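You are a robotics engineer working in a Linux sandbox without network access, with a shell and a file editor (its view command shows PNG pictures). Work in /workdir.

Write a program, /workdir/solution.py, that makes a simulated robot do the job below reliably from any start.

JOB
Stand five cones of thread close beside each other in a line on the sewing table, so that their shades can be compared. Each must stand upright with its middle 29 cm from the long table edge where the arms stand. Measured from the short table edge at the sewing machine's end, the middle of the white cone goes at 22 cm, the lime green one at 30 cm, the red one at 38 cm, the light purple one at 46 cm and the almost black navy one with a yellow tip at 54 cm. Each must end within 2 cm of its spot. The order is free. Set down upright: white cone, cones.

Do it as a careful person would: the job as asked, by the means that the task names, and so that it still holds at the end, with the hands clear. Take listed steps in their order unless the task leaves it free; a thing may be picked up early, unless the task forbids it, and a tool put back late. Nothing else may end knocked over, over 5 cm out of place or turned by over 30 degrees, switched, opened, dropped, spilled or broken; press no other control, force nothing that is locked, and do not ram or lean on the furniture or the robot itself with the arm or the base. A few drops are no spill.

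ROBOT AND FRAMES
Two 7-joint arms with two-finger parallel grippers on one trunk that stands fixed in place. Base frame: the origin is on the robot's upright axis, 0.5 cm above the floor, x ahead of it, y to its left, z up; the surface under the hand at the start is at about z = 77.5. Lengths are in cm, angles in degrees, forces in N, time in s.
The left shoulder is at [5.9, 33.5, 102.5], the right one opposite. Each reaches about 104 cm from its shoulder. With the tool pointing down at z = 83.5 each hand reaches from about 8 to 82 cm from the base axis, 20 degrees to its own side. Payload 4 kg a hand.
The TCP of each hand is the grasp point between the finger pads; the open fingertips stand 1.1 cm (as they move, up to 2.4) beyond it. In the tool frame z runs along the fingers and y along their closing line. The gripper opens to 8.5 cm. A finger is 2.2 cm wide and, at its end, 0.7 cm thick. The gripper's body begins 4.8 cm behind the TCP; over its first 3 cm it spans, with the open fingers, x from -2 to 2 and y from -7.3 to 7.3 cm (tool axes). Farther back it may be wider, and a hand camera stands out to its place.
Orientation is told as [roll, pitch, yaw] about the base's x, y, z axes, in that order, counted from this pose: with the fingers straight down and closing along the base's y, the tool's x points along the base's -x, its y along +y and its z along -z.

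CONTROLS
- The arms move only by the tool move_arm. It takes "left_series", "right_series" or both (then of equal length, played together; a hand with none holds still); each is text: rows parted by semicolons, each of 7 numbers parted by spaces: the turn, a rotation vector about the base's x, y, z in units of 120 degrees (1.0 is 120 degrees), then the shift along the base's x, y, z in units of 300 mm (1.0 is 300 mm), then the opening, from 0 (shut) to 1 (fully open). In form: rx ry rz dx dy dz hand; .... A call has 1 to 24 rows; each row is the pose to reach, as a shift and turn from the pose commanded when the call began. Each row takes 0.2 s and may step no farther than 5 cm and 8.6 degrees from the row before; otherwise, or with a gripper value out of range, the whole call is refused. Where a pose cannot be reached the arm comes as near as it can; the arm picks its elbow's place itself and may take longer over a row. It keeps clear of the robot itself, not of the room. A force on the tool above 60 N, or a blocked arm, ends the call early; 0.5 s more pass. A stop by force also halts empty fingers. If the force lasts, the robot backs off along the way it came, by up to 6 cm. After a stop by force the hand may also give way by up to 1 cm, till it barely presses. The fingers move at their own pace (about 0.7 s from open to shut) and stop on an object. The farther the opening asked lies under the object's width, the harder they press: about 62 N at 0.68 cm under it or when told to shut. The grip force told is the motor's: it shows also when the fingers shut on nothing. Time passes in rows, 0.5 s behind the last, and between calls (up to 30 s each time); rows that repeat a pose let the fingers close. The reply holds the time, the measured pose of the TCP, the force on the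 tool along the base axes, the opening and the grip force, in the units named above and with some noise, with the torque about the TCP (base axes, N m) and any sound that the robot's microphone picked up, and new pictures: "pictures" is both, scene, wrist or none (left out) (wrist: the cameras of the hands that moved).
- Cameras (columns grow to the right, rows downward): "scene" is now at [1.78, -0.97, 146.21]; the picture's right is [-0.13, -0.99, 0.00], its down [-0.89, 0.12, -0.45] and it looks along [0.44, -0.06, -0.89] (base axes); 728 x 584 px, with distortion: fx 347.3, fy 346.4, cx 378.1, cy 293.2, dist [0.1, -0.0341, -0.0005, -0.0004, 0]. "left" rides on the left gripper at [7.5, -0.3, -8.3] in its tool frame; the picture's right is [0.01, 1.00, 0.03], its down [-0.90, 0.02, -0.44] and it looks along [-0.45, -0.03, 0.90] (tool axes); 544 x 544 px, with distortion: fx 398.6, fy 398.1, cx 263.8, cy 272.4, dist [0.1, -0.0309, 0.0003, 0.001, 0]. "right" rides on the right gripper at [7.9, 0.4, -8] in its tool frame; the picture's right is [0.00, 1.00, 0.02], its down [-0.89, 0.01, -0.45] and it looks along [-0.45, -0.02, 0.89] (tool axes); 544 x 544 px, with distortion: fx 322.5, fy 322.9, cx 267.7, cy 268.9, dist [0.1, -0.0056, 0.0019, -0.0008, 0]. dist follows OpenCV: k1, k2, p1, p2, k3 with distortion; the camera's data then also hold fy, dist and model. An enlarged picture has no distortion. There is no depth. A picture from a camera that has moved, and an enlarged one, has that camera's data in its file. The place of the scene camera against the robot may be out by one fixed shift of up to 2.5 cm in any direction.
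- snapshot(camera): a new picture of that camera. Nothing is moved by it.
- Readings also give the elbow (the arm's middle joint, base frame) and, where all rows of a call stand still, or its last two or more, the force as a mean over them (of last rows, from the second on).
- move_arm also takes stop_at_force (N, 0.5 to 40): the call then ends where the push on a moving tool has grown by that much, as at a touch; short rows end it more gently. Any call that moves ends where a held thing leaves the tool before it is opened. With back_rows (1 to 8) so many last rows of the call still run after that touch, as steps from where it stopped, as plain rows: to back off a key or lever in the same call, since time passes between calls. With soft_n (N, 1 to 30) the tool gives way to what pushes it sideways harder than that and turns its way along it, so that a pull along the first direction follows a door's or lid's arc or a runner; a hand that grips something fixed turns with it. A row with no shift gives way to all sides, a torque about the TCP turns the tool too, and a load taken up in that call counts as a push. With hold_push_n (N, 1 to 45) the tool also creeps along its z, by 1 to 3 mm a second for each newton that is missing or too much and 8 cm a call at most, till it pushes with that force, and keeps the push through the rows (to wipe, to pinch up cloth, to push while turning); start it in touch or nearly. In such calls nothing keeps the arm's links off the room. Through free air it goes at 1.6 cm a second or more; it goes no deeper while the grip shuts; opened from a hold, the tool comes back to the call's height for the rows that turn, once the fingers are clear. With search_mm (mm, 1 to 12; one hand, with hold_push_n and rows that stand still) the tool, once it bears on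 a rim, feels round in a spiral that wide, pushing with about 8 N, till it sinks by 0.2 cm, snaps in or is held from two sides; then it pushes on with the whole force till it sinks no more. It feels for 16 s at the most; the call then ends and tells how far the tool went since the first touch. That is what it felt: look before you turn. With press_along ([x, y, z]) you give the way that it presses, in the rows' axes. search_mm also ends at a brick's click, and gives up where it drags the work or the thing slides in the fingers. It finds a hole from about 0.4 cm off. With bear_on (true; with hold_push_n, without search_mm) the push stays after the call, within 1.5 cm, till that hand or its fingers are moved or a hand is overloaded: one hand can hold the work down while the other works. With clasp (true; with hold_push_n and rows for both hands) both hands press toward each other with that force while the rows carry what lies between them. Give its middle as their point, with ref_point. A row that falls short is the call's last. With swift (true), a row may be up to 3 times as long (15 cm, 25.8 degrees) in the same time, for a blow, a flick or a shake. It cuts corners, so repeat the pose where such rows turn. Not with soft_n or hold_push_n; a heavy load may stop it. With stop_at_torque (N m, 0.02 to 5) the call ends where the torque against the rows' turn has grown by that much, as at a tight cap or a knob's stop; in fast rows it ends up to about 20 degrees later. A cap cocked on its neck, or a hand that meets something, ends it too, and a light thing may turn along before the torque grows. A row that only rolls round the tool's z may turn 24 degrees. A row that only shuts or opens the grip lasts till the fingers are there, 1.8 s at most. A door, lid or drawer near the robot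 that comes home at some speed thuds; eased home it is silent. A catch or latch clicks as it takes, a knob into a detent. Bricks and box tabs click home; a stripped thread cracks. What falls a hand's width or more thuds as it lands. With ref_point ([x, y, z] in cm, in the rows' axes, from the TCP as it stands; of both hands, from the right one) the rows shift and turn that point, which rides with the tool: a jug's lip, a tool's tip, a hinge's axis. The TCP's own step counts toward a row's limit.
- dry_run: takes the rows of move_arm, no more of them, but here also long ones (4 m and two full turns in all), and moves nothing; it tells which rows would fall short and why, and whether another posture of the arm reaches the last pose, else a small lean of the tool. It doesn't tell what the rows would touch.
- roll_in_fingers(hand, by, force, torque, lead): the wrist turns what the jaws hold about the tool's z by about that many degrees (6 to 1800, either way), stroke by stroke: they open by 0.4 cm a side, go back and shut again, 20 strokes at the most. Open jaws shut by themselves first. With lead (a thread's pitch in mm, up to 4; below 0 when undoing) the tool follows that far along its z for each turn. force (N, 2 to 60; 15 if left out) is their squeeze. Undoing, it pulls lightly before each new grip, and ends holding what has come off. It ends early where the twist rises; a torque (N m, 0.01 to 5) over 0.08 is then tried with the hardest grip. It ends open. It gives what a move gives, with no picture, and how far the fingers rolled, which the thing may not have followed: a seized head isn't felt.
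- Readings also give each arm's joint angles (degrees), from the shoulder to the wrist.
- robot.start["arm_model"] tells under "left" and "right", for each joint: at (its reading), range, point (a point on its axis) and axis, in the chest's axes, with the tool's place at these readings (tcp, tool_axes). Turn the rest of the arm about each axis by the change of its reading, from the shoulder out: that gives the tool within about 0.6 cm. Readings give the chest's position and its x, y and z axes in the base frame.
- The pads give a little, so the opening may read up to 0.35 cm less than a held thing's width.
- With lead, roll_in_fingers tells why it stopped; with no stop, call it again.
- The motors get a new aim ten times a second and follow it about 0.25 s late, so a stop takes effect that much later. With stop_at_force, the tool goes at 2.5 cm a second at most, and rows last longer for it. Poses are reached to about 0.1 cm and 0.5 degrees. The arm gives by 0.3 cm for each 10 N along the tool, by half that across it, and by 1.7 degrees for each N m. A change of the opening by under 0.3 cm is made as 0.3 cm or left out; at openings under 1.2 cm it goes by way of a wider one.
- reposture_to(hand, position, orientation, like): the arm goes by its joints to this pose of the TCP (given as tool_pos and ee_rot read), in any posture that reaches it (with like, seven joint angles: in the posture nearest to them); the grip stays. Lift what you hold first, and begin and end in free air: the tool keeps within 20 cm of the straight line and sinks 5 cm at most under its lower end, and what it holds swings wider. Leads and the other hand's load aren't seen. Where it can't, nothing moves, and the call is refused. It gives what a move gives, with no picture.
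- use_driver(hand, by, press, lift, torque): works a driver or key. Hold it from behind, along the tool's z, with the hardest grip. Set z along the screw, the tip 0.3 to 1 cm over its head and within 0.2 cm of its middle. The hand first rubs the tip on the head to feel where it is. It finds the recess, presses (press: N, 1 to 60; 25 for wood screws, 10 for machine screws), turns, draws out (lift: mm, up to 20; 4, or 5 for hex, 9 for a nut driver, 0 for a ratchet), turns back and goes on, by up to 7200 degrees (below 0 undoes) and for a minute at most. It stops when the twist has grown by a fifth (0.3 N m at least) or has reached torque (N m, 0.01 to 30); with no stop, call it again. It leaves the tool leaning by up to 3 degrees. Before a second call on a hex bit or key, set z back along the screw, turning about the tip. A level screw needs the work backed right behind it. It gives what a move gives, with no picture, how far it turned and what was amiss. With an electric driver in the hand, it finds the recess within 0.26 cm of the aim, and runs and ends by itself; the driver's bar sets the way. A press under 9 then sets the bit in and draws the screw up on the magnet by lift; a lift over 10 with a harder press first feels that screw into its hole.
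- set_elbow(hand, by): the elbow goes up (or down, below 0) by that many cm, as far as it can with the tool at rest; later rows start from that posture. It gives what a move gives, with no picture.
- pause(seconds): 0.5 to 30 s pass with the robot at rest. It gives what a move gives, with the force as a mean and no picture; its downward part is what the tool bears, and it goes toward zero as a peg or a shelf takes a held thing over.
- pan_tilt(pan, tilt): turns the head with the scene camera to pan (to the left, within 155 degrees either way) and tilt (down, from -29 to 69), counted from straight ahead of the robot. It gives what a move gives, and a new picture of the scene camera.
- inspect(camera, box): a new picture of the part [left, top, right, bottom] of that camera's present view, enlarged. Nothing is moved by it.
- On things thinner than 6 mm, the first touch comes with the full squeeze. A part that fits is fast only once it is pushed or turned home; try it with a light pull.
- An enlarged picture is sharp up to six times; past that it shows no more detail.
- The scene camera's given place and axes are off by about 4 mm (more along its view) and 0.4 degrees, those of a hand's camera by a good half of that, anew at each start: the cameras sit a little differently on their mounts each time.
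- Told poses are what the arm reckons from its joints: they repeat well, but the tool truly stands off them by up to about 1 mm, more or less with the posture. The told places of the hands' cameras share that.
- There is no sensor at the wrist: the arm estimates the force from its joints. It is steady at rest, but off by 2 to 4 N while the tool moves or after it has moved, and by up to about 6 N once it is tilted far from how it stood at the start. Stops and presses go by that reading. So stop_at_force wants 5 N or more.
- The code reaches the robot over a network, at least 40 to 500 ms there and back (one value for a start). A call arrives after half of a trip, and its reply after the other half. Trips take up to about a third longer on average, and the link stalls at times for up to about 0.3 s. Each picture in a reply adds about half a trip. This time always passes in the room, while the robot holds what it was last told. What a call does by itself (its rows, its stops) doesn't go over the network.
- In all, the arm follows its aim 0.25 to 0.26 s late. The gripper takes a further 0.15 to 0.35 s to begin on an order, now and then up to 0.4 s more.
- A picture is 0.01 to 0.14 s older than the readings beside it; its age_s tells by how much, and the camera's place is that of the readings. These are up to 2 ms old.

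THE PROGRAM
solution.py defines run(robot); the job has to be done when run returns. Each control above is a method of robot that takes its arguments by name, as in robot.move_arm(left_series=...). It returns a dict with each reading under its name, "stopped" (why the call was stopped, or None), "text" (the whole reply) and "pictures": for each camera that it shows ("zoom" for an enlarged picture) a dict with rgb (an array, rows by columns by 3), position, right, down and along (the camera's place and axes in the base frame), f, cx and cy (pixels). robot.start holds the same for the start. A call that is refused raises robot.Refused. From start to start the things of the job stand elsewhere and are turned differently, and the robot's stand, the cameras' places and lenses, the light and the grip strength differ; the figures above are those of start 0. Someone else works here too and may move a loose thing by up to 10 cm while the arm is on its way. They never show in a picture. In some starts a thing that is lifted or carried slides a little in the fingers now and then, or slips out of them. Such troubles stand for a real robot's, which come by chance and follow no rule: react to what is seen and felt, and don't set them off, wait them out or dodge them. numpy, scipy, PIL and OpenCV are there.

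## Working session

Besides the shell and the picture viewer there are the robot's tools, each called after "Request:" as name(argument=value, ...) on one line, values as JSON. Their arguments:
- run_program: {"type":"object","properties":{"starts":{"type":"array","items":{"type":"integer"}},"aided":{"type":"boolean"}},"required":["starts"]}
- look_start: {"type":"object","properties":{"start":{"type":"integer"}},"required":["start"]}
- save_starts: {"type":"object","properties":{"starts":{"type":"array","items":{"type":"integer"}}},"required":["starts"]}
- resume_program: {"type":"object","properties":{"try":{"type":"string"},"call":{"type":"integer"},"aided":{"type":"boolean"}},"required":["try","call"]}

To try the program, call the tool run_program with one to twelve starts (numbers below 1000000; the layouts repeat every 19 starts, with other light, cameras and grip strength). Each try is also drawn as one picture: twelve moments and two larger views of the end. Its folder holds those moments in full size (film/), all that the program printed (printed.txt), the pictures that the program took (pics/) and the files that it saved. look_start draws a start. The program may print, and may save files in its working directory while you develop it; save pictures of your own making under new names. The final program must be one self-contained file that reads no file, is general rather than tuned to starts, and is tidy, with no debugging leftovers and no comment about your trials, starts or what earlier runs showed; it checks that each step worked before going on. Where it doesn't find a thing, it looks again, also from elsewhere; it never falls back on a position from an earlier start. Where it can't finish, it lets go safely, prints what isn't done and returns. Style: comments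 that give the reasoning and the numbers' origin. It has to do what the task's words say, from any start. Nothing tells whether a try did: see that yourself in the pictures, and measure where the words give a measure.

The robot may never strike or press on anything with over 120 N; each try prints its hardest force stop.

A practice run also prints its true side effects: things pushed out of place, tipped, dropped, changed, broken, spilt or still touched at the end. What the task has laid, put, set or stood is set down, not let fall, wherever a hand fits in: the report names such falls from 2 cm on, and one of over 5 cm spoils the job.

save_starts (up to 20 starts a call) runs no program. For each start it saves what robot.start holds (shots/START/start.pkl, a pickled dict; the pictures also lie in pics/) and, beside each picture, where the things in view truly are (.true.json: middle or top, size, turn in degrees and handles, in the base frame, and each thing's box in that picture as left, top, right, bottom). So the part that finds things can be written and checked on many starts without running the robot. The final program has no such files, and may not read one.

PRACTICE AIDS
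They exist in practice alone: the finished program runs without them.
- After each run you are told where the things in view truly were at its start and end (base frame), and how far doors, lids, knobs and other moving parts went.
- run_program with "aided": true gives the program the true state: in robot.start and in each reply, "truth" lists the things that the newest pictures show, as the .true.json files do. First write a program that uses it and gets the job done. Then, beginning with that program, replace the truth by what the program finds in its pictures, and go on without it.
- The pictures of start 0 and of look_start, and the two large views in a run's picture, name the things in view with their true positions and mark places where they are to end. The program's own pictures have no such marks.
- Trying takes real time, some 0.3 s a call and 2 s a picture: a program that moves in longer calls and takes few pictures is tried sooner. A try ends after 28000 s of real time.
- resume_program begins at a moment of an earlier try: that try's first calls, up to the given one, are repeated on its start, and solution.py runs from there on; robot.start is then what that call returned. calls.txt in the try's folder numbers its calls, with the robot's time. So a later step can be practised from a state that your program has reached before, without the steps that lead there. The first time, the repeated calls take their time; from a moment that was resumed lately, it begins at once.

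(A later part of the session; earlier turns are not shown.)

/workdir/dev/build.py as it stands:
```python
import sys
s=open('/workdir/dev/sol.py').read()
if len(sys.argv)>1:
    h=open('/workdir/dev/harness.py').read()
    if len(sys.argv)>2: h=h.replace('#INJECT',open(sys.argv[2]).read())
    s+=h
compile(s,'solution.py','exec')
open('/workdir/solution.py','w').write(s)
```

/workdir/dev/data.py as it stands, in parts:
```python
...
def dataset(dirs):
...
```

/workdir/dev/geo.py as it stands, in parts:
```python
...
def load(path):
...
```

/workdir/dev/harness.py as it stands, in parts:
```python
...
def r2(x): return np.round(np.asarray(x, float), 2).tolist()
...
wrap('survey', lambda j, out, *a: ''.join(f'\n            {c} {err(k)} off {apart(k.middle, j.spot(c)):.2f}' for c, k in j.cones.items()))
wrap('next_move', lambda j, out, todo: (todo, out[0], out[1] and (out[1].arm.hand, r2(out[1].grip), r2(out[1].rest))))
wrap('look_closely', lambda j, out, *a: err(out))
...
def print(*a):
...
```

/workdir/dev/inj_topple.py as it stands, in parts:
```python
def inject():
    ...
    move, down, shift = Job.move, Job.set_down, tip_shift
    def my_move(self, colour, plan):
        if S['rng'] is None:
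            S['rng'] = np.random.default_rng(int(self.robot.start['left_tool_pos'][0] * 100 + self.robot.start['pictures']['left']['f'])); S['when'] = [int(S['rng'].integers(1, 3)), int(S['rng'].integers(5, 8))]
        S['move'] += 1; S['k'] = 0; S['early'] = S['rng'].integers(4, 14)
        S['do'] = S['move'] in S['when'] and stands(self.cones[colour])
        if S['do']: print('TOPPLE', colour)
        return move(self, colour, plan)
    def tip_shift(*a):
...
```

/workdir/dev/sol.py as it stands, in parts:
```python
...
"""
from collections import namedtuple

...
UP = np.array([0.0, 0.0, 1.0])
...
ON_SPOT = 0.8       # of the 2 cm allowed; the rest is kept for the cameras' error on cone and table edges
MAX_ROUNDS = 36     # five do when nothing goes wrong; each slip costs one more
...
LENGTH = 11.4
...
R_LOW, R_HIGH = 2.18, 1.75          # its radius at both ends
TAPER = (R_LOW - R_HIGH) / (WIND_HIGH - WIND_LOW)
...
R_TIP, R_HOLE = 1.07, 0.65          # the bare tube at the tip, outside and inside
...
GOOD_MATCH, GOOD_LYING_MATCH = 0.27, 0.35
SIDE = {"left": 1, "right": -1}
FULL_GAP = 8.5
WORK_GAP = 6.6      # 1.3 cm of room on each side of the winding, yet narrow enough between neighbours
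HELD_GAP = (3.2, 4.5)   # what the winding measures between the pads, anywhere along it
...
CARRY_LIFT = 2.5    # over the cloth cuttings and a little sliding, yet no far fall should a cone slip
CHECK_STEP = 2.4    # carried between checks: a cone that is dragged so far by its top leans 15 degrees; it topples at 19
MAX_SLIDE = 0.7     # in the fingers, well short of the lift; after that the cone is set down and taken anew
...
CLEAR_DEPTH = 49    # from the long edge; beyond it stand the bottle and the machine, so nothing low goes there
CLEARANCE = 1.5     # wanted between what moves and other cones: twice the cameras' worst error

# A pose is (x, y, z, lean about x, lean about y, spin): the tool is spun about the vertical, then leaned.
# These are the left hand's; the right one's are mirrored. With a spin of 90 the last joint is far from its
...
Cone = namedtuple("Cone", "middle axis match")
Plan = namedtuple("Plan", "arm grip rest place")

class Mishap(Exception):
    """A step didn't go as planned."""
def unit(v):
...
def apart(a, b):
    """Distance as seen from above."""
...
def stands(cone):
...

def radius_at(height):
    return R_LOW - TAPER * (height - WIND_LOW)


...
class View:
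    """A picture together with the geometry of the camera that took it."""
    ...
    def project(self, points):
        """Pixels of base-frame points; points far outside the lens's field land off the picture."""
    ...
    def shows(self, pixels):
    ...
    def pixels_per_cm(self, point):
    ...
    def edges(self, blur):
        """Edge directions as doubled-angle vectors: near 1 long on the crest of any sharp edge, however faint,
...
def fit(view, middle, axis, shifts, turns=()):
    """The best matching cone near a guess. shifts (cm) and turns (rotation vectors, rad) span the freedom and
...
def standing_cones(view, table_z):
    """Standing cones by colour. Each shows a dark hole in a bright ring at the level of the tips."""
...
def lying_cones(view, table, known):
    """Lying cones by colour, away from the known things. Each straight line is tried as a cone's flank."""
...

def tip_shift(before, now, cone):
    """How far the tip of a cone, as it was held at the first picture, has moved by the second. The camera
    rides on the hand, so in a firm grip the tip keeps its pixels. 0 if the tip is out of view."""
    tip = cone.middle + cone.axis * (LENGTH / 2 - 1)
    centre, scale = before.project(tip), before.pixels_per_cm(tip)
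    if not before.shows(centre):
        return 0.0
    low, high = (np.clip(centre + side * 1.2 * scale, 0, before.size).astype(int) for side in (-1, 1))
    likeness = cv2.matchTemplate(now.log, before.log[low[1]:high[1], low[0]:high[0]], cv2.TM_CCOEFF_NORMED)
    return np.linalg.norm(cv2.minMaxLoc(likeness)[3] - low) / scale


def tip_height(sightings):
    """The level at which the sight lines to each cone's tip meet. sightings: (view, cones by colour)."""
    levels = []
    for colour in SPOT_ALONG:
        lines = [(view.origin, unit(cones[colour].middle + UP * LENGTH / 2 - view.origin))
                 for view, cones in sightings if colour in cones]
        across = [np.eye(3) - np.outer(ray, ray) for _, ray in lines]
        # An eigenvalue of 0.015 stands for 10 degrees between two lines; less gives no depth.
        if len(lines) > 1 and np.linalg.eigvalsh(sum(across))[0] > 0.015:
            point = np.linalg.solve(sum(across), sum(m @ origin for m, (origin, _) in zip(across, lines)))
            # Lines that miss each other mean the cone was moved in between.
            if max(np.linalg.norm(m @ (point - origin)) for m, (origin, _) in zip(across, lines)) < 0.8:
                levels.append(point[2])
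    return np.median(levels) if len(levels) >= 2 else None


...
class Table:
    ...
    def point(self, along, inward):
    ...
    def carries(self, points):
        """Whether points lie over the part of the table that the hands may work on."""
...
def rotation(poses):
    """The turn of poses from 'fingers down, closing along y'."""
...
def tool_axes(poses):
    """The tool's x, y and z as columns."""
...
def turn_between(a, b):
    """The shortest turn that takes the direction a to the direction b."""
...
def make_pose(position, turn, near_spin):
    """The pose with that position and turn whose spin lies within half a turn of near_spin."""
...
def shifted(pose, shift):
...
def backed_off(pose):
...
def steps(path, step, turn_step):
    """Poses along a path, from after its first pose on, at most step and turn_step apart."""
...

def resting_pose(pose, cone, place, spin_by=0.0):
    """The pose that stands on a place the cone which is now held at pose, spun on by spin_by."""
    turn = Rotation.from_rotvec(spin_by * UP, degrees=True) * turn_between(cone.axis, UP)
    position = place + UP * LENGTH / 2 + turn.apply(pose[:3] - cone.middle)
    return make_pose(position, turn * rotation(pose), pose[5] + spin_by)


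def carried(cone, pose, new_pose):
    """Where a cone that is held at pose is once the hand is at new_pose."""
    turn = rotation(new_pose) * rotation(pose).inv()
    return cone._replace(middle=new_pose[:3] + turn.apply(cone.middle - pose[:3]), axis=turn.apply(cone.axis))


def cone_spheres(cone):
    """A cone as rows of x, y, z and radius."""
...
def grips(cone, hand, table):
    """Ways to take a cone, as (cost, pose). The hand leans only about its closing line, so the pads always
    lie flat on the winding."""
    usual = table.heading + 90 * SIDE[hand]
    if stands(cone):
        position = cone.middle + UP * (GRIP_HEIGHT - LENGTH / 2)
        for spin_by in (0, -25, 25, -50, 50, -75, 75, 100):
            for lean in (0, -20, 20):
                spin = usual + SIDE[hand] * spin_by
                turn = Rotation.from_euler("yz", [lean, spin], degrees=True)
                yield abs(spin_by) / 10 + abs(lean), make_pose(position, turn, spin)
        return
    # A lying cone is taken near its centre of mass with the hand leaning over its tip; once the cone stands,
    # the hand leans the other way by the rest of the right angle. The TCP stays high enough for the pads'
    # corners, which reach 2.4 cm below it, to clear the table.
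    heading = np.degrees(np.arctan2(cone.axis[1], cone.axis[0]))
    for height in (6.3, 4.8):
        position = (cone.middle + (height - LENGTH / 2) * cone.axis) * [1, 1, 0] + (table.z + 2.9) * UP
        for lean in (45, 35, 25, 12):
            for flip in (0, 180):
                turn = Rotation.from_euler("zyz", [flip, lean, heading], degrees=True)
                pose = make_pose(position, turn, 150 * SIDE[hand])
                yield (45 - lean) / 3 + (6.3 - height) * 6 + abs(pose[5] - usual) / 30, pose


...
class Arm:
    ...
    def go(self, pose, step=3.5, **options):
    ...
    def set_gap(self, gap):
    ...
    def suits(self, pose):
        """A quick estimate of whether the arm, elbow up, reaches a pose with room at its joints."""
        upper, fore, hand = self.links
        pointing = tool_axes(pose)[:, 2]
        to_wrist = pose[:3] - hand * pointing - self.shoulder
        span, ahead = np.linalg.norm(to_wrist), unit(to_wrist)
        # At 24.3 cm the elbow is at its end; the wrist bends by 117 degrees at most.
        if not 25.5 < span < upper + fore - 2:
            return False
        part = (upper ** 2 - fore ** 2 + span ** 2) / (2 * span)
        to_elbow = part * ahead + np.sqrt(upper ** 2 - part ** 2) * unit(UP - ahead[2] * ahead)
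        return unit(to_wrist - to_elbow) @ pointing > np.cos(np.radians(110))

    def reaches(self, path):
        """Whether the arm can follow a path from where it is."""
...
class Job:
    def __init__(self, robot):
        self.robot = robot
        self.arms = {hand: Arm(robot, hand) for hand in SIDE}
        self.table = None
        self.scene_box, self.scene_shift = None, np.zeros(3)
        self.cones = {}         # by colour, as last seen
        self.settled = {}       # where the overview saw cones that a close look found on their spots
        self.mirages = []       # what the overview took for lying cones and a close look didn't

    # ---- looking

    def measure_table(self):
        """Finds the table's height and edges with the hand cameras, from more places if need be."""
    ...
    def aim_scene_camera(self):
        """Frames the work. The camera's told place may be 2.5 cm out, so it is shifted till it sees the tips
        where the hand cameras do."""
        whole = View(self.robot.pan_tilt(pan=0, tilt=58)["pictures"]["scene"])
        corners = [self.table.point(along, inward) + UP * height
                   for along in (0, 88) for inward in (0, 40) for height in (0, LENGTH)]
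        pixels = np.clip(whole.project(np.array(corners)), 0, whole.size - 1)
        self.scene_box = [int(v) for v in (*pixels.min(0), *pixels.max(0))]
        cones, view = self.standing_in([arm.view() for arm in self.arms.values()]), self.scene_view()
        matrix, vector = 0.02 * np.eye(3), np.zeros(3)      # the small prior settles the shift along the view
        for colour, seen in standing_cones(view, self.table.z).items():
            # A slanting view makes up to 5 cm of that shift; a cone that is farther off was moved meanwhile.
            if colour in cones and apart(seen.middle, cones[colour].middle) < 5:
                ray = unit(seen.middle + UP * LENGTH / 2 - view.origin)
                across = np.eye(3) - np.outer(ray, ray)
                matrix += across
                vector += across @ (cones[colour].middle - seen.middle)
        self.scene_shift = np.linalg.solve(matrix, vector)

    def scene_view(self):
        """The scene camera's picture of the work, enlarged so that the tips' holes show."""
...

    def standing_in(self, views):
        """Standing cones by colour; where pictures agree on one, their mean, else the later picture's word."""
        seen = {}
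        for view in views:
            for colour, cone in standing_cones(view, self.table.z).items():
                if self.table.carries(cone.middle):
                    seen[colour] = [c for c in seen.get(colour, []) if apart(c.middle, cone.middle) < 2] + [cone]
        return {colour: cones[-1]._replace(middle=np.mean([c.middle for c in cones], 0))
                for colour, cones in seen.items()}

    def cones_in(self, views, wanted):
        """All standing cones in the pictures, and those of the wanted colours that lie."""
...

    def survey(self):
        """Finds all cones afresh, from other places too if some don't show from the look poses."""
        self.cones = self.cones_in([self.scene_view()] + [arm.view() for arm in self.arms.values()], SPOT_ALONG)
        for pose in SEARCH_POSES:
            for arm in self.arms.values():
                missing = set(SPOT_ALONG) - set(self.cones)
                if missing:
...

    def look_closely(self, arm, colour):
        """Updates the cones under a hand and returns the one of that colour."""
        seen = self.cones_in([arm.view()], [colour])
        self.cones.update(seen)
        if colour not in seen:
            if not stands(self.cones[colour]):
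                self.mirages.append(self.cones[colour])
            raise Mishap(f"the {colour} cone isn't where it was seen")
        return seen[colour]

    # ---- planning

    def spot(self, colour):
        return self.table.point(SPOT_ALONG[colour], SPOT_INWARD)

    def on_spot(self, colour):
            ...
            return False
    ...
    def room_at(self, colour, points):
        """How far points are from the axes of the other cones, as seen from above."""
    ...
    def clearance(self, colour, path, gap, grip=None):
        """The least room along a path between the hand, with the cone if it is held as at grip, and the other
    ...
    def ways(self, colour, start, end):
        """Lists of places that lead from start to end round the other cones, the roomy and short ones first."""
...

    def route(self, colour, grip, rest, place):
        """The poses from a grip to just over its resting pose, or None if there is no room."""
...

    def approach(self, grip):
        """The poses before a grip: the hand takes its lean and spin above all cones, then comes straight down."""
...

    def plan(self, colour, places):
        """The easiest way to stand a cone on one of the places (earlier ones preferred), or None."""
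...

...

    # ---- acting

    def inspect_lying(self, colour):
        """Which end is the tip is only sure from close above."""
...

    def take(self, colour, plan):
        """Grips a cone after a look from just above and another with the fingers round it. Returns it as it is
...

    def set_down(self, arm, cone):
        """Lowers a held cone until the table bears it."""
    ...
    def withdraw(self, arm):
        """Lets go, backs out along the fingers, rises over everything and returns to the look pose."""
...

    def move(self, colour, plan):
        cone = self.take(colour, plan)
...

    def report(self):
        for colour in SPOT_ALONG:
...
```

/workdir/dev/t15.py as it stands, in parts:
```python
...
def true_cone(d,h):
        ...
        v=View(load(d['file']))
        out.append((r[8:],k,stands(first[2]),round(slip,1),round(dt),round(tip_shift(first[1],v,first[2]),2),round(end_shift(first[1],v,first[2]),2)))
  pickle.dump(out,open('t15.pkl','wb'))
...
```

```bash
cd /workdir/dev && cat > t16.py <<'E'
from t15 import *
rng=np.random.default_rng(1)
for r in sorted(glob.glob('../runs/011_*')):
    for k,d in enumerate(dataset([r])):
        if d['tag']!='take': continue
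        h=d['cam']; cone,t=true_cone(d,h)
        if stands(cone): continue
        v=View(load(d['file'])); res=[]
        for off in (-1.2,-0.5,0.5,1.2):
            side=np.cross(UP,cone.axis)
            s=fit(v,cone.middle+off*cone.axis+rng.normal(size=3)*0.25,cone.axis,[0.6*cone.axis,0.3*side,0.3*UP],[0.03*UP])
            s2=fit(v,cone.middle+off*cone.axis+rng.normal(size=3)*0.25,cone.axis,0.4*np.eye(3))
            res.append(f'{(s.middle-cone.middle)@cone.axis:+.1f} z{(s.middle-cone.middle)[2]:+.1f} m{s.match:.2f}/{(s2.middle-cone.middle)@cone.axis:+.1f} m{s2.match:.2f}')
        print(r[12:],k,' | '.join(res))
E
time python t16.py
```

```text
start1 34 +0.1 z+0.4 m0.68/+0.1 m0.65 | +0.1 z+0.4 m0.68/+0.1 m0.65 | +0.0 z+0.4 m0.68/+0.0 m0.65 | +0.0 z+0.4 m0.68/+0.1 m0.65
start10 34 +0.2 z-0.1 m0.67/+0.1 m0.62 | +0.2 z-0.1 m0.68/+0.2 m0.66 | +0.2 z-0.1 m0.68/+0.2 m0.66 | +0.2 z-0.1 m0.67/+0.6 m0.56
start10 51 +0.2 z-0.1 m0.73/+0.2 m0.71 | +0.2 z-0.1 m0.73/+0.1 m0.71 | +0.2 z-0.1 m0.73/+0.1 m0.71 | +0.2 z-0.1 m0.73/+0.2 m0.71
start10 63 +0.2 z-0.1 m0.70/+0.2 m0.55 | +0.2 z-0.1 m0.70/+0.2 m0.55 | +0.2 z-0.1 m0.70/+0.2 m0.56 | +0.2 z-0.1 m0.70/+1.3 m0.39
start10 75 +0.2 z-0.1 m0.71/+0.2 m0.65 | +0.2 z-0.1 m0.71/+0.2 m0.65 | +0.2 z-0.1 m0.71/+0.2 m0.65 | +0.2 z-0.1 m0.71/+0.2 m0.65
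start10 87 +0.2 z-0.2 m0.69/+0.2 m0.59 | +0.2 z-0.1 m0.71/+0.2 m0.59 | +0.2 z-0.1 m0.71/+0.2 m0.59 | +0.2 z-0.1 m0.71/+0.2 m0.59
start10 99 +0.2 z-0.1 m0.67/+0.2 m0.66 | +0.2 z-0.1 m0.67/+0.2 m0.66 | +0.2 z-0.1 m0.67/+0.2 m0.66 | +0.2 z-0.1 m0.67/+1.1 m0.47
start10 113 +0.1 z-0.1 m0.71/+0.2 m0.70 | +0.2 z-0.1 m0.71/+0.1 m0.70 | +0.1 z-0.1 m0.70/+0.1 m0.70 | +0.2 z-0.1 m0.71/+0.2 m0.70
start10 126 +0.1 z-0.1 m0.70/+0.1 m0.52 | +0.1 z-0.1 m0.70/+0.1 m0.52 | +0.1 z-0.1 m0.70/+0.1 m0.51 | +0.1 z-0.1 m0.70/+0.1 m0.52
start10 138 +0.2 z-0.1 m0.71/+0.1 m0.69 | +0.2 z-0.1 m0.71/+0.1 m0.70 | +0.1 z-0.1 m0.71/+0.1 m0.69 | +0.1 z-0.1 m0.71/+0.2 m0.69
start10 150 +0.2 z-0.1 m0.71/+0.2 m0.71 | +0.2 z-0.1 m0.71/+0.2 m0.70 | +0.2 z-0.1 m0.71/+0.2 m0.71 | +0.2 z-0.1 m0.71/+0.2 m0.71
start1003 47 -0.3 z-0.1 m0.59/-0.3 m0.59 | -0.3 z-0.1 m0.59/-0.3 m0.59 | -0.3 z-0.1 m0.59/-0.3 m0.59 | -0.3 z-0.1 m0.59/+0.2 m0.51
start1003 97 +0.1 z-0.2 m0.76/+0.1 m0.76 | +0.1 z-0.2 m0.76/+0.1 m0.76 | +0.1 z-0.2 m0.76/+0.1 m0.76 | +0.1 z-0.2 m0.76/+0.1 m0.76
start1003 368 -0.3 z-0.1 m0.60/-0.2 m0.58 | -0.2 z-0.1 m0.60/-0.2 m0.58 | -0.2 z-0.1 m0.60/-0.2 m0.58 | -0.2 z-0.1 m0.60/-0.2 m0.58
start1003 377 -0.3 z-0.1 m0.61/-0.3 m0.55 | -0.3 z-0.2 m0.61/-0.3 m0.55 | -0.3 z-0.1 m0.61/-0.3 m0.55 | -0.3 z-0.2 m0.66/+0.1 m0.50
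start8 28 -0.2 z+0.0 m0.54/-0.2 m0.47 | -0.2 z+0.0 m0.54/-0.2 m0.47 | -0.2 z+0.0 m0.54/-0.0 m0.48 | -0.2 z+0.0 m0.58/-0.2 m0.53
start8 43 -0.1 z+0.1 m0.51/-0.1 m0.50 | -0.2 z+0.1 m0.51/-0.1 m0.50 | -0.1 z+0.1 m0.51/-0.1 m0.50 | -0.1 z+0.1 m0.51/-0.2 m0.50
start8 48 -0.2 z+0.1 m0.50/-0.1 m0.50 | -0.2 z+0.1 m0.50/-0.1 m0.50 | -0.2 z+0.1 m0.50/-0.1 m0.50 | -0.1 z+0.1 m0.50/-0.1 m0.50
start8 53 -0.1 z+0.1 m0.50/-0.1 m0.49 | -0.1 z+0.1 m0.50/-0.1 m0.49 | -0.1 z+0.1 m0.50/-0.1 m0.49 | -0.1 z+0.1 m0.50/-0.1 m0.49
start8 61 -0.2 z+0.1 m0.49/-1.6 m0.30 | -0.2 z+0.1 m0.49/-0.2 m0.49 | -0.2 z+0.1 m0.50/-0.2 m0.49 | -0.2 z+0.1 m0.50/-0.2 m0.49
start8 69 -0.2 z+0.0 m0.48/-0.2 m0.48 | -0.2 z+0.1 m0.48/-0.2 m0.48 | -0.2 z+0.1 m0.48/-0.2 m0.48 | -0.2 z+0.1 m0.48/-0.2 m0.48
start8 74 -0.3 z+0.1 m0.50/-0.2 m0.47 | -0.3 z+0.1 m0.50/-0.2 m0.47 | -0.3 z+0.1 m0.49/-0.2 m0.47 | -0.3 z+0.1 m0.50/-0.2 m0.47
start8 82 -0.2 z+0.1 m0.48/-0.1 m0.47 | -0.2 z+0.1 m0.48/-0.1 m0.47 | -0.2 z+0.1 m0.48/-0.1 m0.47 | -0.2 z+0.1 m0.48/-0.1 m0.47
start8 87 -0.2 z+0.1 m0.48/-0.2 m0.48 | -0.2 z+0.1 m0.48/-0.2 m0.48 | -0.2 z+0.1 m0.48/-0.2 m0.48 | -0.2 z+0.1 m0.48/-0.2 m0.48
start8 92 -0.2 z+0.1 m0.48/-0.2 m0.47 | -0.2 z+0.1 m0.48/-0.2 m0.47 | -0.2 z+0.1 m0.47/-0.2 m0.47 | -0.2 z+0.1 m0.48/-0.2 m0.47
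start8 97 -0.1 z+0.1 m0.47/-0.4 m0.43 | -0.2 z+0.1 m0.47/-0.5 m0.43 | -0.2 z+0.1 m0.47/-0.4 m0.43 | -0.2 z+0.1 m0.47/-0.4 m0.44
start8 105 -0.3 z+0.1 m0.49/-1.2 m0.34 | -0.3 z+0.1 m0.49/-0.3 m0.49 | -0.3 z+0.1 m0.49/-0.3 m0.49 | -0.3 z+0.1 m0.49/+1.9 m0.18
start8 113 -0.2 z+0.1 m0.49/-0.2 m0.49 | -0.2 z+0.1 m0.49/-0.4 m0.44 | -0.2 z+0.1 m0.49/-0.2 m0.49 | -0.2 z+0.1 m0.49/+0.1 m0.48
start8 121 -0.2 z+0.1 m0.49/-0.2 m0.48 | -0.2 z+0.1 m0.49/-0.2 m0.49 | -0.2 z+0.1 m0.49/-0.2 m0.49 | -0.2 z+0.1 m0.49/-0.2 m0.49
start8 126 -0.3 z+0.1 m0.50/-0.3 m0.51 | -0.3 z+0.1 m0.51/-0.3 m0.51 | -0.3 z+0.1 m0.51/-0.3 m0.50 | -0.3 z+0.1 m0.57/-0.3 m0.57
start8 134 -0.7 z-0.2 m0.44/-0.2 m0.47 | -0.2 z+0.1 m0.48/-0.2 m0.47 | -0.2 z+0.1 m0.48/-0.2 m0.47 | -0.2 z+0.1 m0.48/-0.2 m0.47
start8 139 -0.3 z+0.1 m0.49/-0.3 m0.49 | -0.3 z+0.1 m0.49/-0.3 m0.49 | -0.3 z+0.1 m0.49/-0.3 m0.49 | -0.3 z+0.1 m0.56/-0.3 m0.55
start8 147 -0.2 z+0.1 m0.48/-0.2 m0.48 | -0.2 z+0.1 m0.48/-0.2 m0.47 | -0.2 z+0.1 m0.48/-0.2 m0.48 | -0.2 z+0.1 m0.48/-0.2 m0.48
start8 152 -0.3 z+0.1 m0.49/-0.5 m0.47 | -0.3 z+0.2 m0.49/-0.5 m0.47 | -0.3 z+0.1 m0.49/-0.5 m0.47 | -0.3 z+0.2 m0.56/-0.2 m0.46
start8 160 -0.2 z+0.2 m0.55/-0.2 m0.48 | -0.2 z+0.2 m0.55/-0.2 m0.48 | -0.2 z+0.2 m0.55/-0.2 m0.48 | -0.2 z+0.2 m0.56/+0.2 m0.45
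real	0m15.166s
user	0m14.982s
sys	0m0.351s
```

```bash
cd /workdir/dev && cat > ed1.py <<'E'
s=open('sol.py').read()
def rep(a,b):
    global s
    assert s.count(a)==1,(s.count(a),a)
    s=s.replace(a,b)
def between(a,b,new):
    global s
    assert s.count(a)==1,a
    i=s.index(a); j=s.index(b,i); s=s[:i]+new+s[j:]

rep('''CLEARANCE = 1.5     # wanted between what moves and other cones: twice the cameras' worst error
''','''CLEARANCE = 1.5     # wanted between what moves and other cones: twice the cameras' worst error
HAND_ROOM = 9.5     # half the open hand's 14.6 cm and a cone's radius: cones farther off never hinder a grip
''')
rep('Plan = namedtuple("Plan", "arm grip rest place")','Plan = namedtuple("Plan", "colour arm grip rest goal")')
rep('''def radius_at(height):''','''def standing_on(place):
    return Cone(place + UP * LENGTH / 2, UP, 0.0)


def radius_at(height):''')

between('def tip_shift(before','def tip_height(','''def consensus(cones):
    """Of several sightings of one cone, the mean of those that agree best. Their matches add up, so a chance
    likeness in one picture loses to what two pictures show."""
    groups = [[c for c in cones if apart(c.middle, cone.middle) < 2 and c.axis @ cone.axis > 0.9] for cone in cones]
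    middles, axes, matches = zip(*max(groups, key=lambda group: sum(c.match for c in group)))
    return Cone(np.mean(middles, 0), unit(np.mean(axes, 0)), sum(matches))


def slide_in_fingers(before, now, cone):
    """How far an end of a cone, as it was held at the first picture, has moved by the second. The camera rides
    on the hand, so in a firm grip the cone's edges keep their pixels, however its shading changes."""
    # A cone taken lying, with its tip away from the camera, has that end at the picture's border.
    by_foot = not stands(cone) and cone.axis @ before.axes[1] > 0
    height, radius = (1, R_LOW) if by_foot else (LENGTH - 1, R_TIP)
    end = cone.middle + cone.axis * (height - LENGTH / 2)
    centre, scale = before.project(end), before.pixels_per_cm(end)
    if not before.shows(centre):
        return 0.0
    low, high = (np.clip(centre + side * (radius + 0.2) * scale, 0, before.size).astype(int) for side in (-1, 1))
    likeness = cv2.matchTemplate(now.edges(3.0), before.edges(3.0)[low[1]:high[1], low[0]:high[0]], cv2.TM_CCORR)
    return np.linalg.norm(cv2.minMaxLoc(likeness)[3] - low) / scale


''')

between('def resting_pose(','def carried(','''def resting_pose(pose, cone, goal, spin_by=0.0):
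    """The pose that brings a cone, now held at pose, to where goal is, spun on by spin_by."""
    turn = Rotation.from_rotvec(spin_by * UP, degrees=True) * turn_between(cone.axis, goal.axis)
    return make_pose(goal.middle + turn.apply(pose[:3] - cone.middle), turn * rotation(pose), pose[5] + spin_by)


''')
rep('''    # the hand leans the other way by the rest of the right angle. The TCP stays high enough for the pads'
    # corners, which reach 2.4 cm below it, to clear the table.
''','''    # the hand leans the other way by the rest of the right angle. Grips that lean less only serve to lay it
    # elsewhere. The TCP stays high enough for the pads' corners, which reach 2.4 cm below it, to clear the table.
''')
rep('for lean in (45, 35, 25, 12):','for lean in (45, 35, 25, 5, -20):')
rep('''        # At 24.3 cm the elbow is at its end; the wrist bends by 117 degrees at most.
        if not 25.5 < span < upper + fore - 2:
''','''        # At 24.3 cm the elbow is at its end; the wrist bends by 117 degrees at most. A hand that leans by over
        # 70 degrees would bring the forearm down among the cones.
        if not 25.5 < span < upper + fore - 2 or -pointing[2] < np.cos(np.radians(70)):
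''')
rep('''        self.mirages = []       # what the overview took for lying cones and a close look didn't
''','''        self.mirages = []       # what the overview took for lying cones and a close look didn't
        self.failed = []        # plans that ended in a mishap
''')
rep('cones, view = self.standing_in([arm.view()','cones, view = self.cones_in([arm.view()')
between('    def standing_in(self','    def survey(self','''    def cones_in(self, views, wanted=()):
        """The standing cones in pictures, by colour. Wanted ones that don't surely stand are sought lying too."""
        seen = defaultdict(list)
        for view in views:
            for colour, cone in standing_cones(view, self.table.z).items():
                if self.table.carries(cone.middle):
                    seen[colour].append(cone)
        standing = {colour: consensus(cones) for colour, cones in seen.items()}
        doubtful = [c for c in wanted if c not in standing or standing[c].match < GOOD_MATCH * min(len(views), 2)]
        for view in views if doubtful else ():
            for colour, cone in lying_cones(view, self.table, [*standing.values(), *self.mirages]).items():
                if colour in doubtful:
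                    seen[colour].append(cone)
        return {colour: consensus(cones) for colour, cones in seen.items()}

''')
rep('from collections import namedtuple','from collections import defaultdict, namedtuple')
between('    def look_closely(self','    # ---- planning','''    def look_closely(self, arm, colour):
        """Updates the cones under a hand and returns the one of that colour, which has to be where it was seen."""
        expected, seen = self.cones[colour], self.cones_in([arm.view()], [colour])
        self.cones.update(seen)
        cone = seen.get(colour)
        if cone is None or stands(cone) != stands(expected) or apart(cone.middle, expected.middle) > 2:
            if not stands(expected):
                self.mirages.append(expected)
            raise Mishap(f"the {colour} cone isn't where it was seen")
        return cone

''')
between('    def route(self','    def approach(self','''    def route(self, colour, grip, rest):
        """The poses from a grip to just over its resting pose, or None if there is no room."""
        cone = self.cones[colour]
        end = np.r_[carried(cone, grip, rest).middle[:2], cone.middle[2]]
        lift = CARRY_LIFT * UP
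        # Cones that stand close at either end can't be given more room than they have.
        wanted = min(CLEARANCE, *(self.clearance(colour, [pose], 2 * R_LOW, grip) - 0.3 for pose in (grip, rest)))
        for way in self.ways(colour, cone.middle, end):
            if stands(cone):
                spins = np.linspace(0, rest[5] - grip[5], len(way))
                path = [resting_pose(grip, cone, cone._replace(middle=via + lift), s) for via, s in zip(way, spins)]
            else:
                # It is carried as it lies and turned over its place, where the foot swings down within the lift.
                path = [shifted(grip, via - cone.middle + lift) for via in way] + [shifted(rest, lift)]
            if self.clearance(colour, [grip, *path], 2 * R_LOW, grip) > max(wanted, -0.5):
                return path
        return None

''')
between('    def plan(self','    # ---- acting','''    def plan(self, colour, goals):
        """The easiest way to bring a cone to one of the goals (earlier ones preferred), or None."""
        cone = self.cones[colour]

        def access_cost(arm, pose):
            """What it costs to get the open fingers to a pose or away from it; infinite where they can't."""
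            path = [*self.approach(pose), pose]
            room = self.clearance(colour, path, WORK_GAP) if all(arm.suits(p) for p in path) else -1
            return 30 * max(CLEARANCE - room, 0) + apart(pose, arm.shoulder) / 4 if room > 0.3 else np.inf

        def retry_cost(arm, grip):
            """What went wrong once may do so again, so other grips get their turn."""
            return 10 * sum(old.arm is arm and (abs(old.grip - grip) < (2, 2, 2, 5, 5, 5)).all() for old in self.failed)

        options = []
        for arm in self.arms.values():
            takes = [(cost + access_cost(arm, grip) + retry_cost(arm, grip), grip)
                     for cost, grip in grips(cone, arm.hand, self.table)]
            for cost, grip in sorted((take for take in takes if take[0] < np.inf), key=lambda take: take[0])[:8]:
                for (rank, goal), spin_by in product(enumerate(goals), (0, -25, 25, -50, 50, -90, 90, -135, 135)):
                    rest = resting_pose(grip, cone, goal, spin_by)
                    if -10 < SIDE[arm.hand] * rest[5] < 310:
                        # A cone that is laid down should point along the line: a hand can lean both ways there.
                        askew = abs(carried(cone, grip, rest).axis @ self.table.inward)
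                        total = cost + 3 * rank + abs(spin_by) / 12 + 40 * askew + access_cost(arm, rest)
                        options.append((total, Plan(colour, arm, grip, rest, goal)))
        for total, plan in sorted(options, key=lambda option: option[0])[:80]:
            path = self.route(colour, plan.grip, plan.rest) if total < np.inf else None
            start, end = [*self.approach(plan.grip), plan.grip], [plan.rest, backed_off(plan.rest)]
            if path and plan.arm.reaches(start + path + end):
                return plan
        return None

    def free_places(self, colour, near):
        """Bare places in front of the line with room all round, nearest to a point first."""
        places = [self.table.point(along, inward) for along in range(12, 70, 6) for inward in (9, 14, 19)]
        return sorted((p for p in places if self.room_at(colour, p) > HAND_ROOM), key=lambda p: apart(p, near))

    def blockers(self, colour):
        """The cones that keep one from its spot: those on the spot, and lying ones that it would wall in."""
        return [other for other, cone in self.cones.items() if other != colour
                and apart(self.spot(colour), cone_spheres(cone)).min()
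                < (2 * R_LOW + CLEARANCE if stands(cone) else HAND_ROOM)]

    def next_move(self, todo):
        """The next plan, or None: lying cones first, then short ways, and making room when nothing else goes."""
        todo = sorted(todo, key=lambda c: (stands(self.cones[c]), apart(self.cones[c].middle, self.spot(c))))
        ready = [c for c in todo if not stands(self.cones[c]) or not self.blockers(c)]
        for colour in ready:
            cone = self.cones[colour]
            places = [self.spot(colour)] if stands(cone) else self.free_places(colour, cone.middle)[:6]
            plan = self.plan(colour, [standing_on(place) for place in places])
            if plan:
                return plan
        # A cone goes aside as it is: a ready one to where the other hand reaches it or a hand has room to lean,
        # else one that takes up another's spot, else one that hems in any of those.
        stuck = ready + [blocker for colour in todo for blocker in self.blockers(colour)]
        hemming = [other for colour in stuck for other, cone in self.cones.items()
                   if apart(self.cones[colour].middle, cone_spheres(cone)).min() < HAND_ROOM]
        for colour in dict.fromkeys(stuck + hemming):
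            cone = self.cones[colour]
            places = [p for p in self.free_places(colour, self.spot(colour)) if apart(p, cone.middle) > 5][:6]
            plan = self.plan(colour, [cone._replace(middle=np.r_[place[:2], cone.middle[2]]) for place in places])
            if plan:
                return plan
        return None

''')
between('    def take(self','    def set_down(self','''    def take(self, plan):
        """Grips a cone after a look from just above and another with the fingers round it. Returns it as it is
        held, or None if the close look finds it on its spot after all."""
        colour, arm, expected = plan.colour, plan.arm, self.cones[plan.colour]
        arm.opening = WORK_GAP / FULL_GAP
        arm.go(self.approach(plan.grip)[0])
        cone = self.look_closely(arm, colour) if stands(expected) else expected
        if stands(cone) and max(apart(c.middle, self.spot(colour)) for c in (cone, plan.goal)) < 0.7 * ON_SPOT:
            self.settled[colour] = expected.middle
            return None
        grip = shifted(plan.grip, cone.middle - expected.middle)
        if self.clearance(colour, [backed_off(grip), grip], WORK_GAP) < 0:
            raise Mishap(f"another cone is now too near the {colour} one")
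        arm.go(backed_off(grip))
        arm.go(grip, stop_at_force=8)
        closing = tool_axes(arm.pose)[:, 1]
        if stands(cone):
            seen = fit(arm.view(), cone.middle, cone.axis, 0.3 * np.eye(3))
        else:
            # Along its own length a lying cone is only well measured from this near.
            seen = fit(arm.view(), cone.middle, cone.axis, [0.6 * cone.axis, 0.3 * closing, 0.3 * UP], [0.03 * UP])
            slide = np.clip((seen.middle - cone.middle) @ cone.axis, -1, 1)
            cone = cone._replace(middle=cone.middle + slide * cone.axis)
        if seen.match < GOOD_MATCH or apart(seen.middle, cone.middle) > 1.0:
            raise Mishap(f"the {colour} cone isn't between the fingers")
        arm.set_gap(0)
        if not HELD_GAP[0] < arm.gap < HELD_GAP[1]:
            raise Mishap(f"the fingers didn't close on the {colour} cone")
        # The pads have drawn the cone to their middle.
        return cone._replace(middle=cone.middle - closing * ((cone.middle - arm.pose[:3]) @ closing))

    def carry(self, plan, cone):
        """Carries a gripped cone to just over its goal."""
        colour, arm = plan.colour, plan.arm
        grip, gap, at_grip = arm.pose, arm.gap, arm.view()
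        # Someone may have moved another cone since the overview.
        self.cones.update(self.cones_in([self.scene_view()] + [a.view() for a in self.arms.values() if a is not arm]))
        self.cones[colour] = cone
        rest = resting_pose(grip, cone, plan.goal, plan.rest[5] - resting_pose(grip, cone, plan.goal)[5])
        path = self.route(colour, grip, rest)
        if not path or self.clearance(colour, [rest, backed_off(rest)], WORK_GAP) < 0 or not arm.reaches([*path, rest]):
            raise Mishap(f"the way for the {colour} cone is no longer free")
        for pose in steps([grip, *path], CHECK_STEP, 30):
            arm.go(pose, step=CHECK_STEP / 2)
            # The winding tapers by too little for the gap to tell any but a long slide; the camera tells all.
            if gap - arm.gap > 2 * TAPER * CARRY_LIFT or slide_in_fingers(at_grip, arm.view(), cone) > MAX_SLIDE:
                raise Mishap(f"the {colour} cone slipped in the fingers")

''')
between('    def move(self','    def report(self','''    def move(self, plan):
        cone = self.take(plan)
        if cone is None:
            return
        grip = plan.arm.pose
        try:
            self.carry(plan, cone)
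        finally:
            # If the carrying ended early, the cone is set down where it is rather than let fall.
            if plan.arm.holds:
                self.set_down(plan.arm, carried(cone, grip, plan.arm.pose))

    def work(self):
        """Rounds of looking and moving one cone, until a look shows all five on their spots."""
        self.measure_table()
        self.aim_scene_camera()
        for rounds_left in range(MAX_ROUNDS, -1, -1):
            self.survey()
            todo = [colour for colour in self.cones if not self.on_spot(colour)]
            if not todo or not rounds_left:
                return
            plan = None
            try:
                for colour in [c for c in todo if not stands(self.cones[c])]:
                    self.inspect_lying(colour)
                plan = self.next_move(todo)
                if plan is None:
                    return
                self.move(plan)
            except (Mishap, self.robot.Refused) as trouble:
                print(f"Looking again: {trouble}")
                if plan:
                    self.failed.append(plan)
            finally:
                for arm in self.arms.values():
                    self.withdraw(arm)

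''')
open('sol.py','w').write(s)

h=open('harness.py').read()
h=h.replace("(todo, out[0], out[1] and (out[1].arm.hand, r2(out[1].grip), r2(out[1].rest)))","(todo, out and (out.colour, out.arm.hand, r2(out.grip), r2(out.rest)))").replace('tip_shift','slide_in_fingers')
open('harness.py','w').write(h)
h=open('inj_topple.py').read().replace('tip_shift','slide_in_fingers').replace("def my_move(self, colour, plan):","def my_move(self, plan):\n        colour = plan.colour").replace('move(self, colour, plan)','move(self, plan)')
open('inj_topple.py','w').write(h)
E
python ed1.py && sed -i 's/round(tip_shift(first\[1\],v,first\[2\]),2),round(end_shift(first\[1\],v,first\[2\]),2)/round(end_shift(first[1],v,first[2]),2),round(slide_in_fingers(first[1],v,first[2]),2)/' t15.py && python t15.py && cd .. && python dev/build.py h dev/inj_topple.py && python -m pyflakes dev/sol.py; wc -l dev/sol.py
```

```text
standing firm 96 max old 0.04 max new 0.05 unseen 0
   010_start6 78 True 2.5 3 2.67 2.68
   011_start1003 124 True 2.5 3 1.83 1.83
   011_start1003 183 True 2.6 2 1.94 1.94
   011_start1003 428 True 1.2 1 1.27 1.24
   011_start8 23 True 2.6 0 4.86 4.84
lying firm 95 max old 0.05 max new 0.05 unseen 0
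   011_start10 160 False 0.7 1 0.77 0.77
   011_start10 161 False 0.6 1 0.78 0.78
   011_start1003 372 False 1.3 -1 0.94 0.97
1051 dev/sol.py
python3.13: No module named pyflakes
```

```bash
cd /workdir && sed -i 's/^from collections import defaultdict, namedtuple/&\nfrom itertools import product/' dev/sol.py && python dev/build.py h dev/inj_topple.py && grep -n "plan.place\|standing_in\|spot_is_free\|tip_shift" solution.py
```

```text
(no output)
```

Request:
run_program(starts=[1,8,1003,10], aided=true)

```text
start 1: the program ran to its end; ended at 548 s after 407 calls; force stops 1, the hardest at 69 N; side effects: none; picture: runs/012_start1/film.png
truly, at the start (base frame, cm): cone of thread middle [40.7, 28.5, 83.7], turned 93.0 degrees; table behind the tape measure top [57.4, 7.4, 78.0], turned 93.0 degrees; cone of thread middle [42.1, 2.6, 83.6], turned 93.0 degrees; cone of thread middle [40.4, 15.5, 83.7], turned 93.0 degrees; cone of thread middle [49.1, -12.7, 83.7], turned -71.0 degrees; cone of thread middle [33.7, -6.5, 83.6], turned 161.0 degrees; lower satin facing middle [61.0, 35.5, 78.0], its own corners [[68.4, 27.4, 78.0], [67.4, 44.4, 78.0], [53.6, 43.6, 78.0], [54.5, 26.7, 78.0]], 100% lying open; upper satin facing middle [61.0, 35.7, 78.1], its own corners [[67.8, 27.9, 78.1], [66.9, 44.1, 78.1], [54.1, 43.4, 78.1], [55.0, 27.3, 78.1]], 100% lying open; lid middle [81.6, 17.4, 97.8], turned 93.0 degrees
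truly, at the end (base frame, cm): cone of thread middle [55.1, 23.9, 83.7], turned 93.0 degrees; cone of thread middle [55.7, 15.8, 83.6], turned 91.0 degrees; cone of thread middle [56.0, 7.8, 83.7], turned 93.0 degrees; cone of thread middle [56.3, 0.2, 83.7], turned -66.0 degrees; cone of thread middle [56.9, -7.6, 83.6], turned 160.0 degrees; upper satin facing middle [61.0, 35.7, 78.1], its own corners [[67.8, 27.9, 78.1], [66.9, 44.1, 78.1], [54.1, 43.4, 78.1], [55.0, 27.3, 78.1]], 100% lying open; lower satin facing middle [61.0, 35.5, 78.0], its own corners [[68.4, 27.4, 78.0], [67.4, 44.4, 78.0], [53.6, 43.6, 78.0], [54.5, 26.7, 78.0]], 100% lying open
spot err white [-0.08, 0.82, -0.19] navy [0.07, 0.82, -0.19] scene shift [-0.29, -0.89, -1.9]
TOPPLE light purple
TOPPLE lime green
Looking again: the left hand fell short
Looking again: the left hand fell short
Looking again: the left hand fell short
TRUE off [0.6, 0.5, 0.5, 0.9, 1.1] tilt [0, 0, 0, 0, 0] rounds 10

start 8: the program ran to its end; ended at 492 s after 436 calls; force stops 0; side effects: none; picture: runs/012_start8/film.png
truly, at the start (base frame, cm): cone of thread middle [40.9, 22.9, 83.0], turned 91.0 degrees; table behind the tape measure top [56.6, 1.1, 77.3], turned 91.0 degrees; cone of thread middle [41.2, -3.1, 82.9], turned 91.0 degrees; cone of thread middle [40.0, 9.9, 83.0], turned 91.0 degrees; cone of thread middle [49.2, -26.9, 83.0], turned 105.0 degrees; cone of thread middle [29.6, -20.4, 82.9], turned 105.0 degrees; upper satin facing middle [61.5, 29.2, 77.4], its own corners [[68.0, 21.1, 77.4], [67.7, 37.3, 77.4], [55.0, 37.2, 77.4], [55.2, 21.0, 77.4]], 100% lying open; lower satin facing middle [61.5, 29.0, 77.3], its own corners [[68.5, 20.5, 77.3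], [68.3, 37.5, 77.3], [54.4, 37.4, 77.3], [54.6, 20.4, 77.3]], 100% lying open; lid middle [81.3, 9.9, 97.1], turned 91.0 degrees
truly, at the end (base frame, cm): cone of thread middle [55.1, 17.2, 83.0], turned 72.0 degrees; table behind the tape measure top [56.6, 1.1, 77.3], turned 91.0 degrees; cone of thread middle [55.2, 9.2, 82.9], turned 85.0 degrees; cone of thread middle [55.4, 1.2, 83.0], turned 90.0 degrees; cone of thread middle [55.4, -6.1, 83.0], turned 100.0 degrees; cone of thread middle [55.6, -14.4, 82.9], turned 105.0 degrees; upper satin facing middle [61.5, 29.2, 77.4], its own corners [[68.0, 21.1, 77.4], [67.7, 37.3, 77.4], [55.0, 37.2, 77.4], [55.2, 21.0, 77.4]], 100% lying open; lower satin facing middle [61.5, 29.0, 77.3], its own corners [[68.5, 20.5, 77.3], [68.3, 37.5, 77.3], [54.4, 37.4, 77.3], [54.6, 20.4, 77.3]], 100% lying open
spot err white [0.29, 0.26, -0.32] navy [0.12, 0.26, -0.32] scene shift [0.15, -0.08, -1.58]
TOPPLE white
Looking again: the white cone slipped in the fingers
Looking again: the left hand fell short
Looking again: the white cone slipped in the fingers
TOPPLE lime green
Looking again: the lime green cone slipped in the fingers
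Looking again: the light purple cone slipped in the fingers
TRUE off [0.3, 0.3, 0.3, 0.8, 0.6] tilt [0, 0, 0, 0, 0] rounds 11

start 1003: the program ran to its end; ended at 723 s after 578 calls; force stops 0; side effects: cone tipped; picture: runs/012_start1003/film.png
truly, at the start (base frame, cm): cone of thread middle [41.4, 27.3, 83.5], turned 93.0 degrees; table behind the tape measure top [58.1, 6.2, 77.8], turned 93.0 degrees; cone of thread middle [42.9, 1.3, 83.4], turned 93.0 degrees; cone of thread middle [41.1, 14.2, 83.5], turned 93.0 degrees; cone of thread middle [52.7, -33.4, 83.5], turned -15.0 degrees; cone of thread middle [38.2, -23.5, 83.4], turned 171.0 degrees; lid middle [82.3, 16.2, 97.6], turned 93.0 degrees; lower satin facing middle [61.7, 34.3, 77.8], its own corners [[69.1, 26.2, 77.8], [68.1, 43.2, 77.8], [54.2, 42.4, 77.8], [55.2, 25.4, 77.8]], 100% lying open; upper satin facing middle [61.7, 34.5, 77.9], its own corners [[68.5, 26.8, 77.9], [67.5, 42.9, 77.9], [54.8, 42.2, 77.9], [55.7, 26.0, 77.9]], 100% lying open
truly, at the end (base frame, cm): cone of thread middle [56.1, 22.1, 83.5], turned 93.0 degrees; table behind the tape measure top [58.1, 6.2, 77.8], turned 93.0 degrees; cone of thread middle [56.6, 14.1, 83.4], turned 93.0 degrees; cone of thread middle [49.0, 15.2, 79.7], turned 151.0 degrees; cone of thread middle [57.4, -2.0, 83.5], turned 160.0 degrees; cone of thread middle [58.0, -10.1, 83.4], turned 170.0 degrees; upper satin facing middle [61.7, 34.5, 77.9], its own corners [[68.5, 26.8, 77.9], [67.5, 42.9, 77.9], [54.8, 42.2, 77.9], [55.7, 26.0, 77.9]], 100% lying open; lower satin facing middle [61.7, 34.3, 77.8], its own corners [[69.1, 26.2, 77.8], [68.1, 43.2, 77.8], [54.2, 42.4, 77.8], [55.2,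 25.4, 77.8]], 100% lying open
spot err white [0.33, -0.1, -0.15] navy [0.4, -0.1, -0.15] scene shift [0.7, -1.39, -2.38]
TOPPLE red
Looking again: the red cone slipped in the fingers
Looking again: the navy cone slipped in the fingers
TOPPLE light purple
Looking again: the light purple cone slipped in the fingers
Looking again: the red cone isn't where it was seen
Looking again: the right hand fell short
Looking again: the light purple cone slipped in the fingers
Not done: the red cone wasn't found.
TRUE off [0.3, 0.4, 11.8, 0.4, 0.6] tilt [0, 0, 92, 0, 0] rounds 10

start 10: the program ran to its end; ended at 573 s after 524 calls; force stops 0; side effects: none; picture: runs/012_start10/film.png
truly, at the start (base frame, cm): cone of thread middle [41.0, 31.0, 84.7], turned 95.0 degrees; table behind the tape measure top [58.4, 10.5, 79.0], turned 95.0 degrees; cone of thread middle [43.3, 5.1, 84.6], turned 95.0 degrees; cone of thread middle [41.2, 18.0, 84.7], turned 95.0 degrees; cone of thread middle [55.6, -14.2, 84.7], turned 120.0 degrees; cone of thread middle [32.1, -6.3, 84.6], turned 35.0 degrees; upper satin facing middle [61.1, 38.8, 79.1], its own corners [[68.2, 31.3, 79.1], [66.7, 47.4, 79.1], [54.0, 46.3, 79.1], [55.4, 30.2, 79.1]], 100% lying open; lower satin facing middle [61.1, 38.6, 79.0], its own corners [[68.7, 30.8, 79.0], [67.2, 47.7, 79.0], [53.4, 46.5, 79.0], [54.9, 29.6, 79.0]], 100% lying open; lid middle [82.3, 21.2, 98.8], turned 95.0 degrees; water bottle middle [82.3, 21.2, 89.1], turned 95.0 degrees
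truly, at the end (base frame, cm): cone of thread middle [55.4, 26.5, 84.7], turned 3.0 degrees; cone of thread middle [56.2, 18.5, 84.6], turned 109.0 degrees; cone of thread middle [56.9, 10.5, 84.7], turned 95.0 degrees; cone of thread middle [57.6, 3.2, 84.7], turned 120.0 degrees; cone of thread middle [58.2, -4.8, 84.6], turned 36.0 degrees; upper satin facing middle [60.9, 38.7, 79.1], its own corners [[67.6, 30.8, 79.1], [66.9, 47.0, 79.1], [54.1, 46.5, 79.1], [54.8, 30.3, 79.1]], 100% lying open; lower satin facing middle [61.0, 38.5, 79.0], its own corners [[68.5, 30.5, 79.0], [67.3, 47.5, 79.0], [53.5, 46.6, 79.0], [54.6, 29.7, 79.0]], 100% lying open; lid middle [82.3, 21.2, 98.8], turned 95.0 degrees
spot err white [-0.11, 0.58, -0.55] navy [-0.07, 0.58, -0.55] scene shift [-1.1, 0.0, -1.96]
TOPPLE white
Looking again: the white cone slipped in the fingers
Looking again: the lime green cone slipped in the fingers
TOPPLE lime green
Looking again: the lime green cone slipped in the fingers
Looking again: stopped in row 2 (left hand): the force on the tool changed by as much as was asked; the commanded pose now lies on the row's line, as far along as the tool got
Looking again: the navy cone slipped in the fingers
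Looking again: the navy cone slipped in the fingers
TRUE off [0.2, 0.2, 0.1, 0.8, 0.8] tilt [0, 0, 0, 0, 0] rounds 14
```

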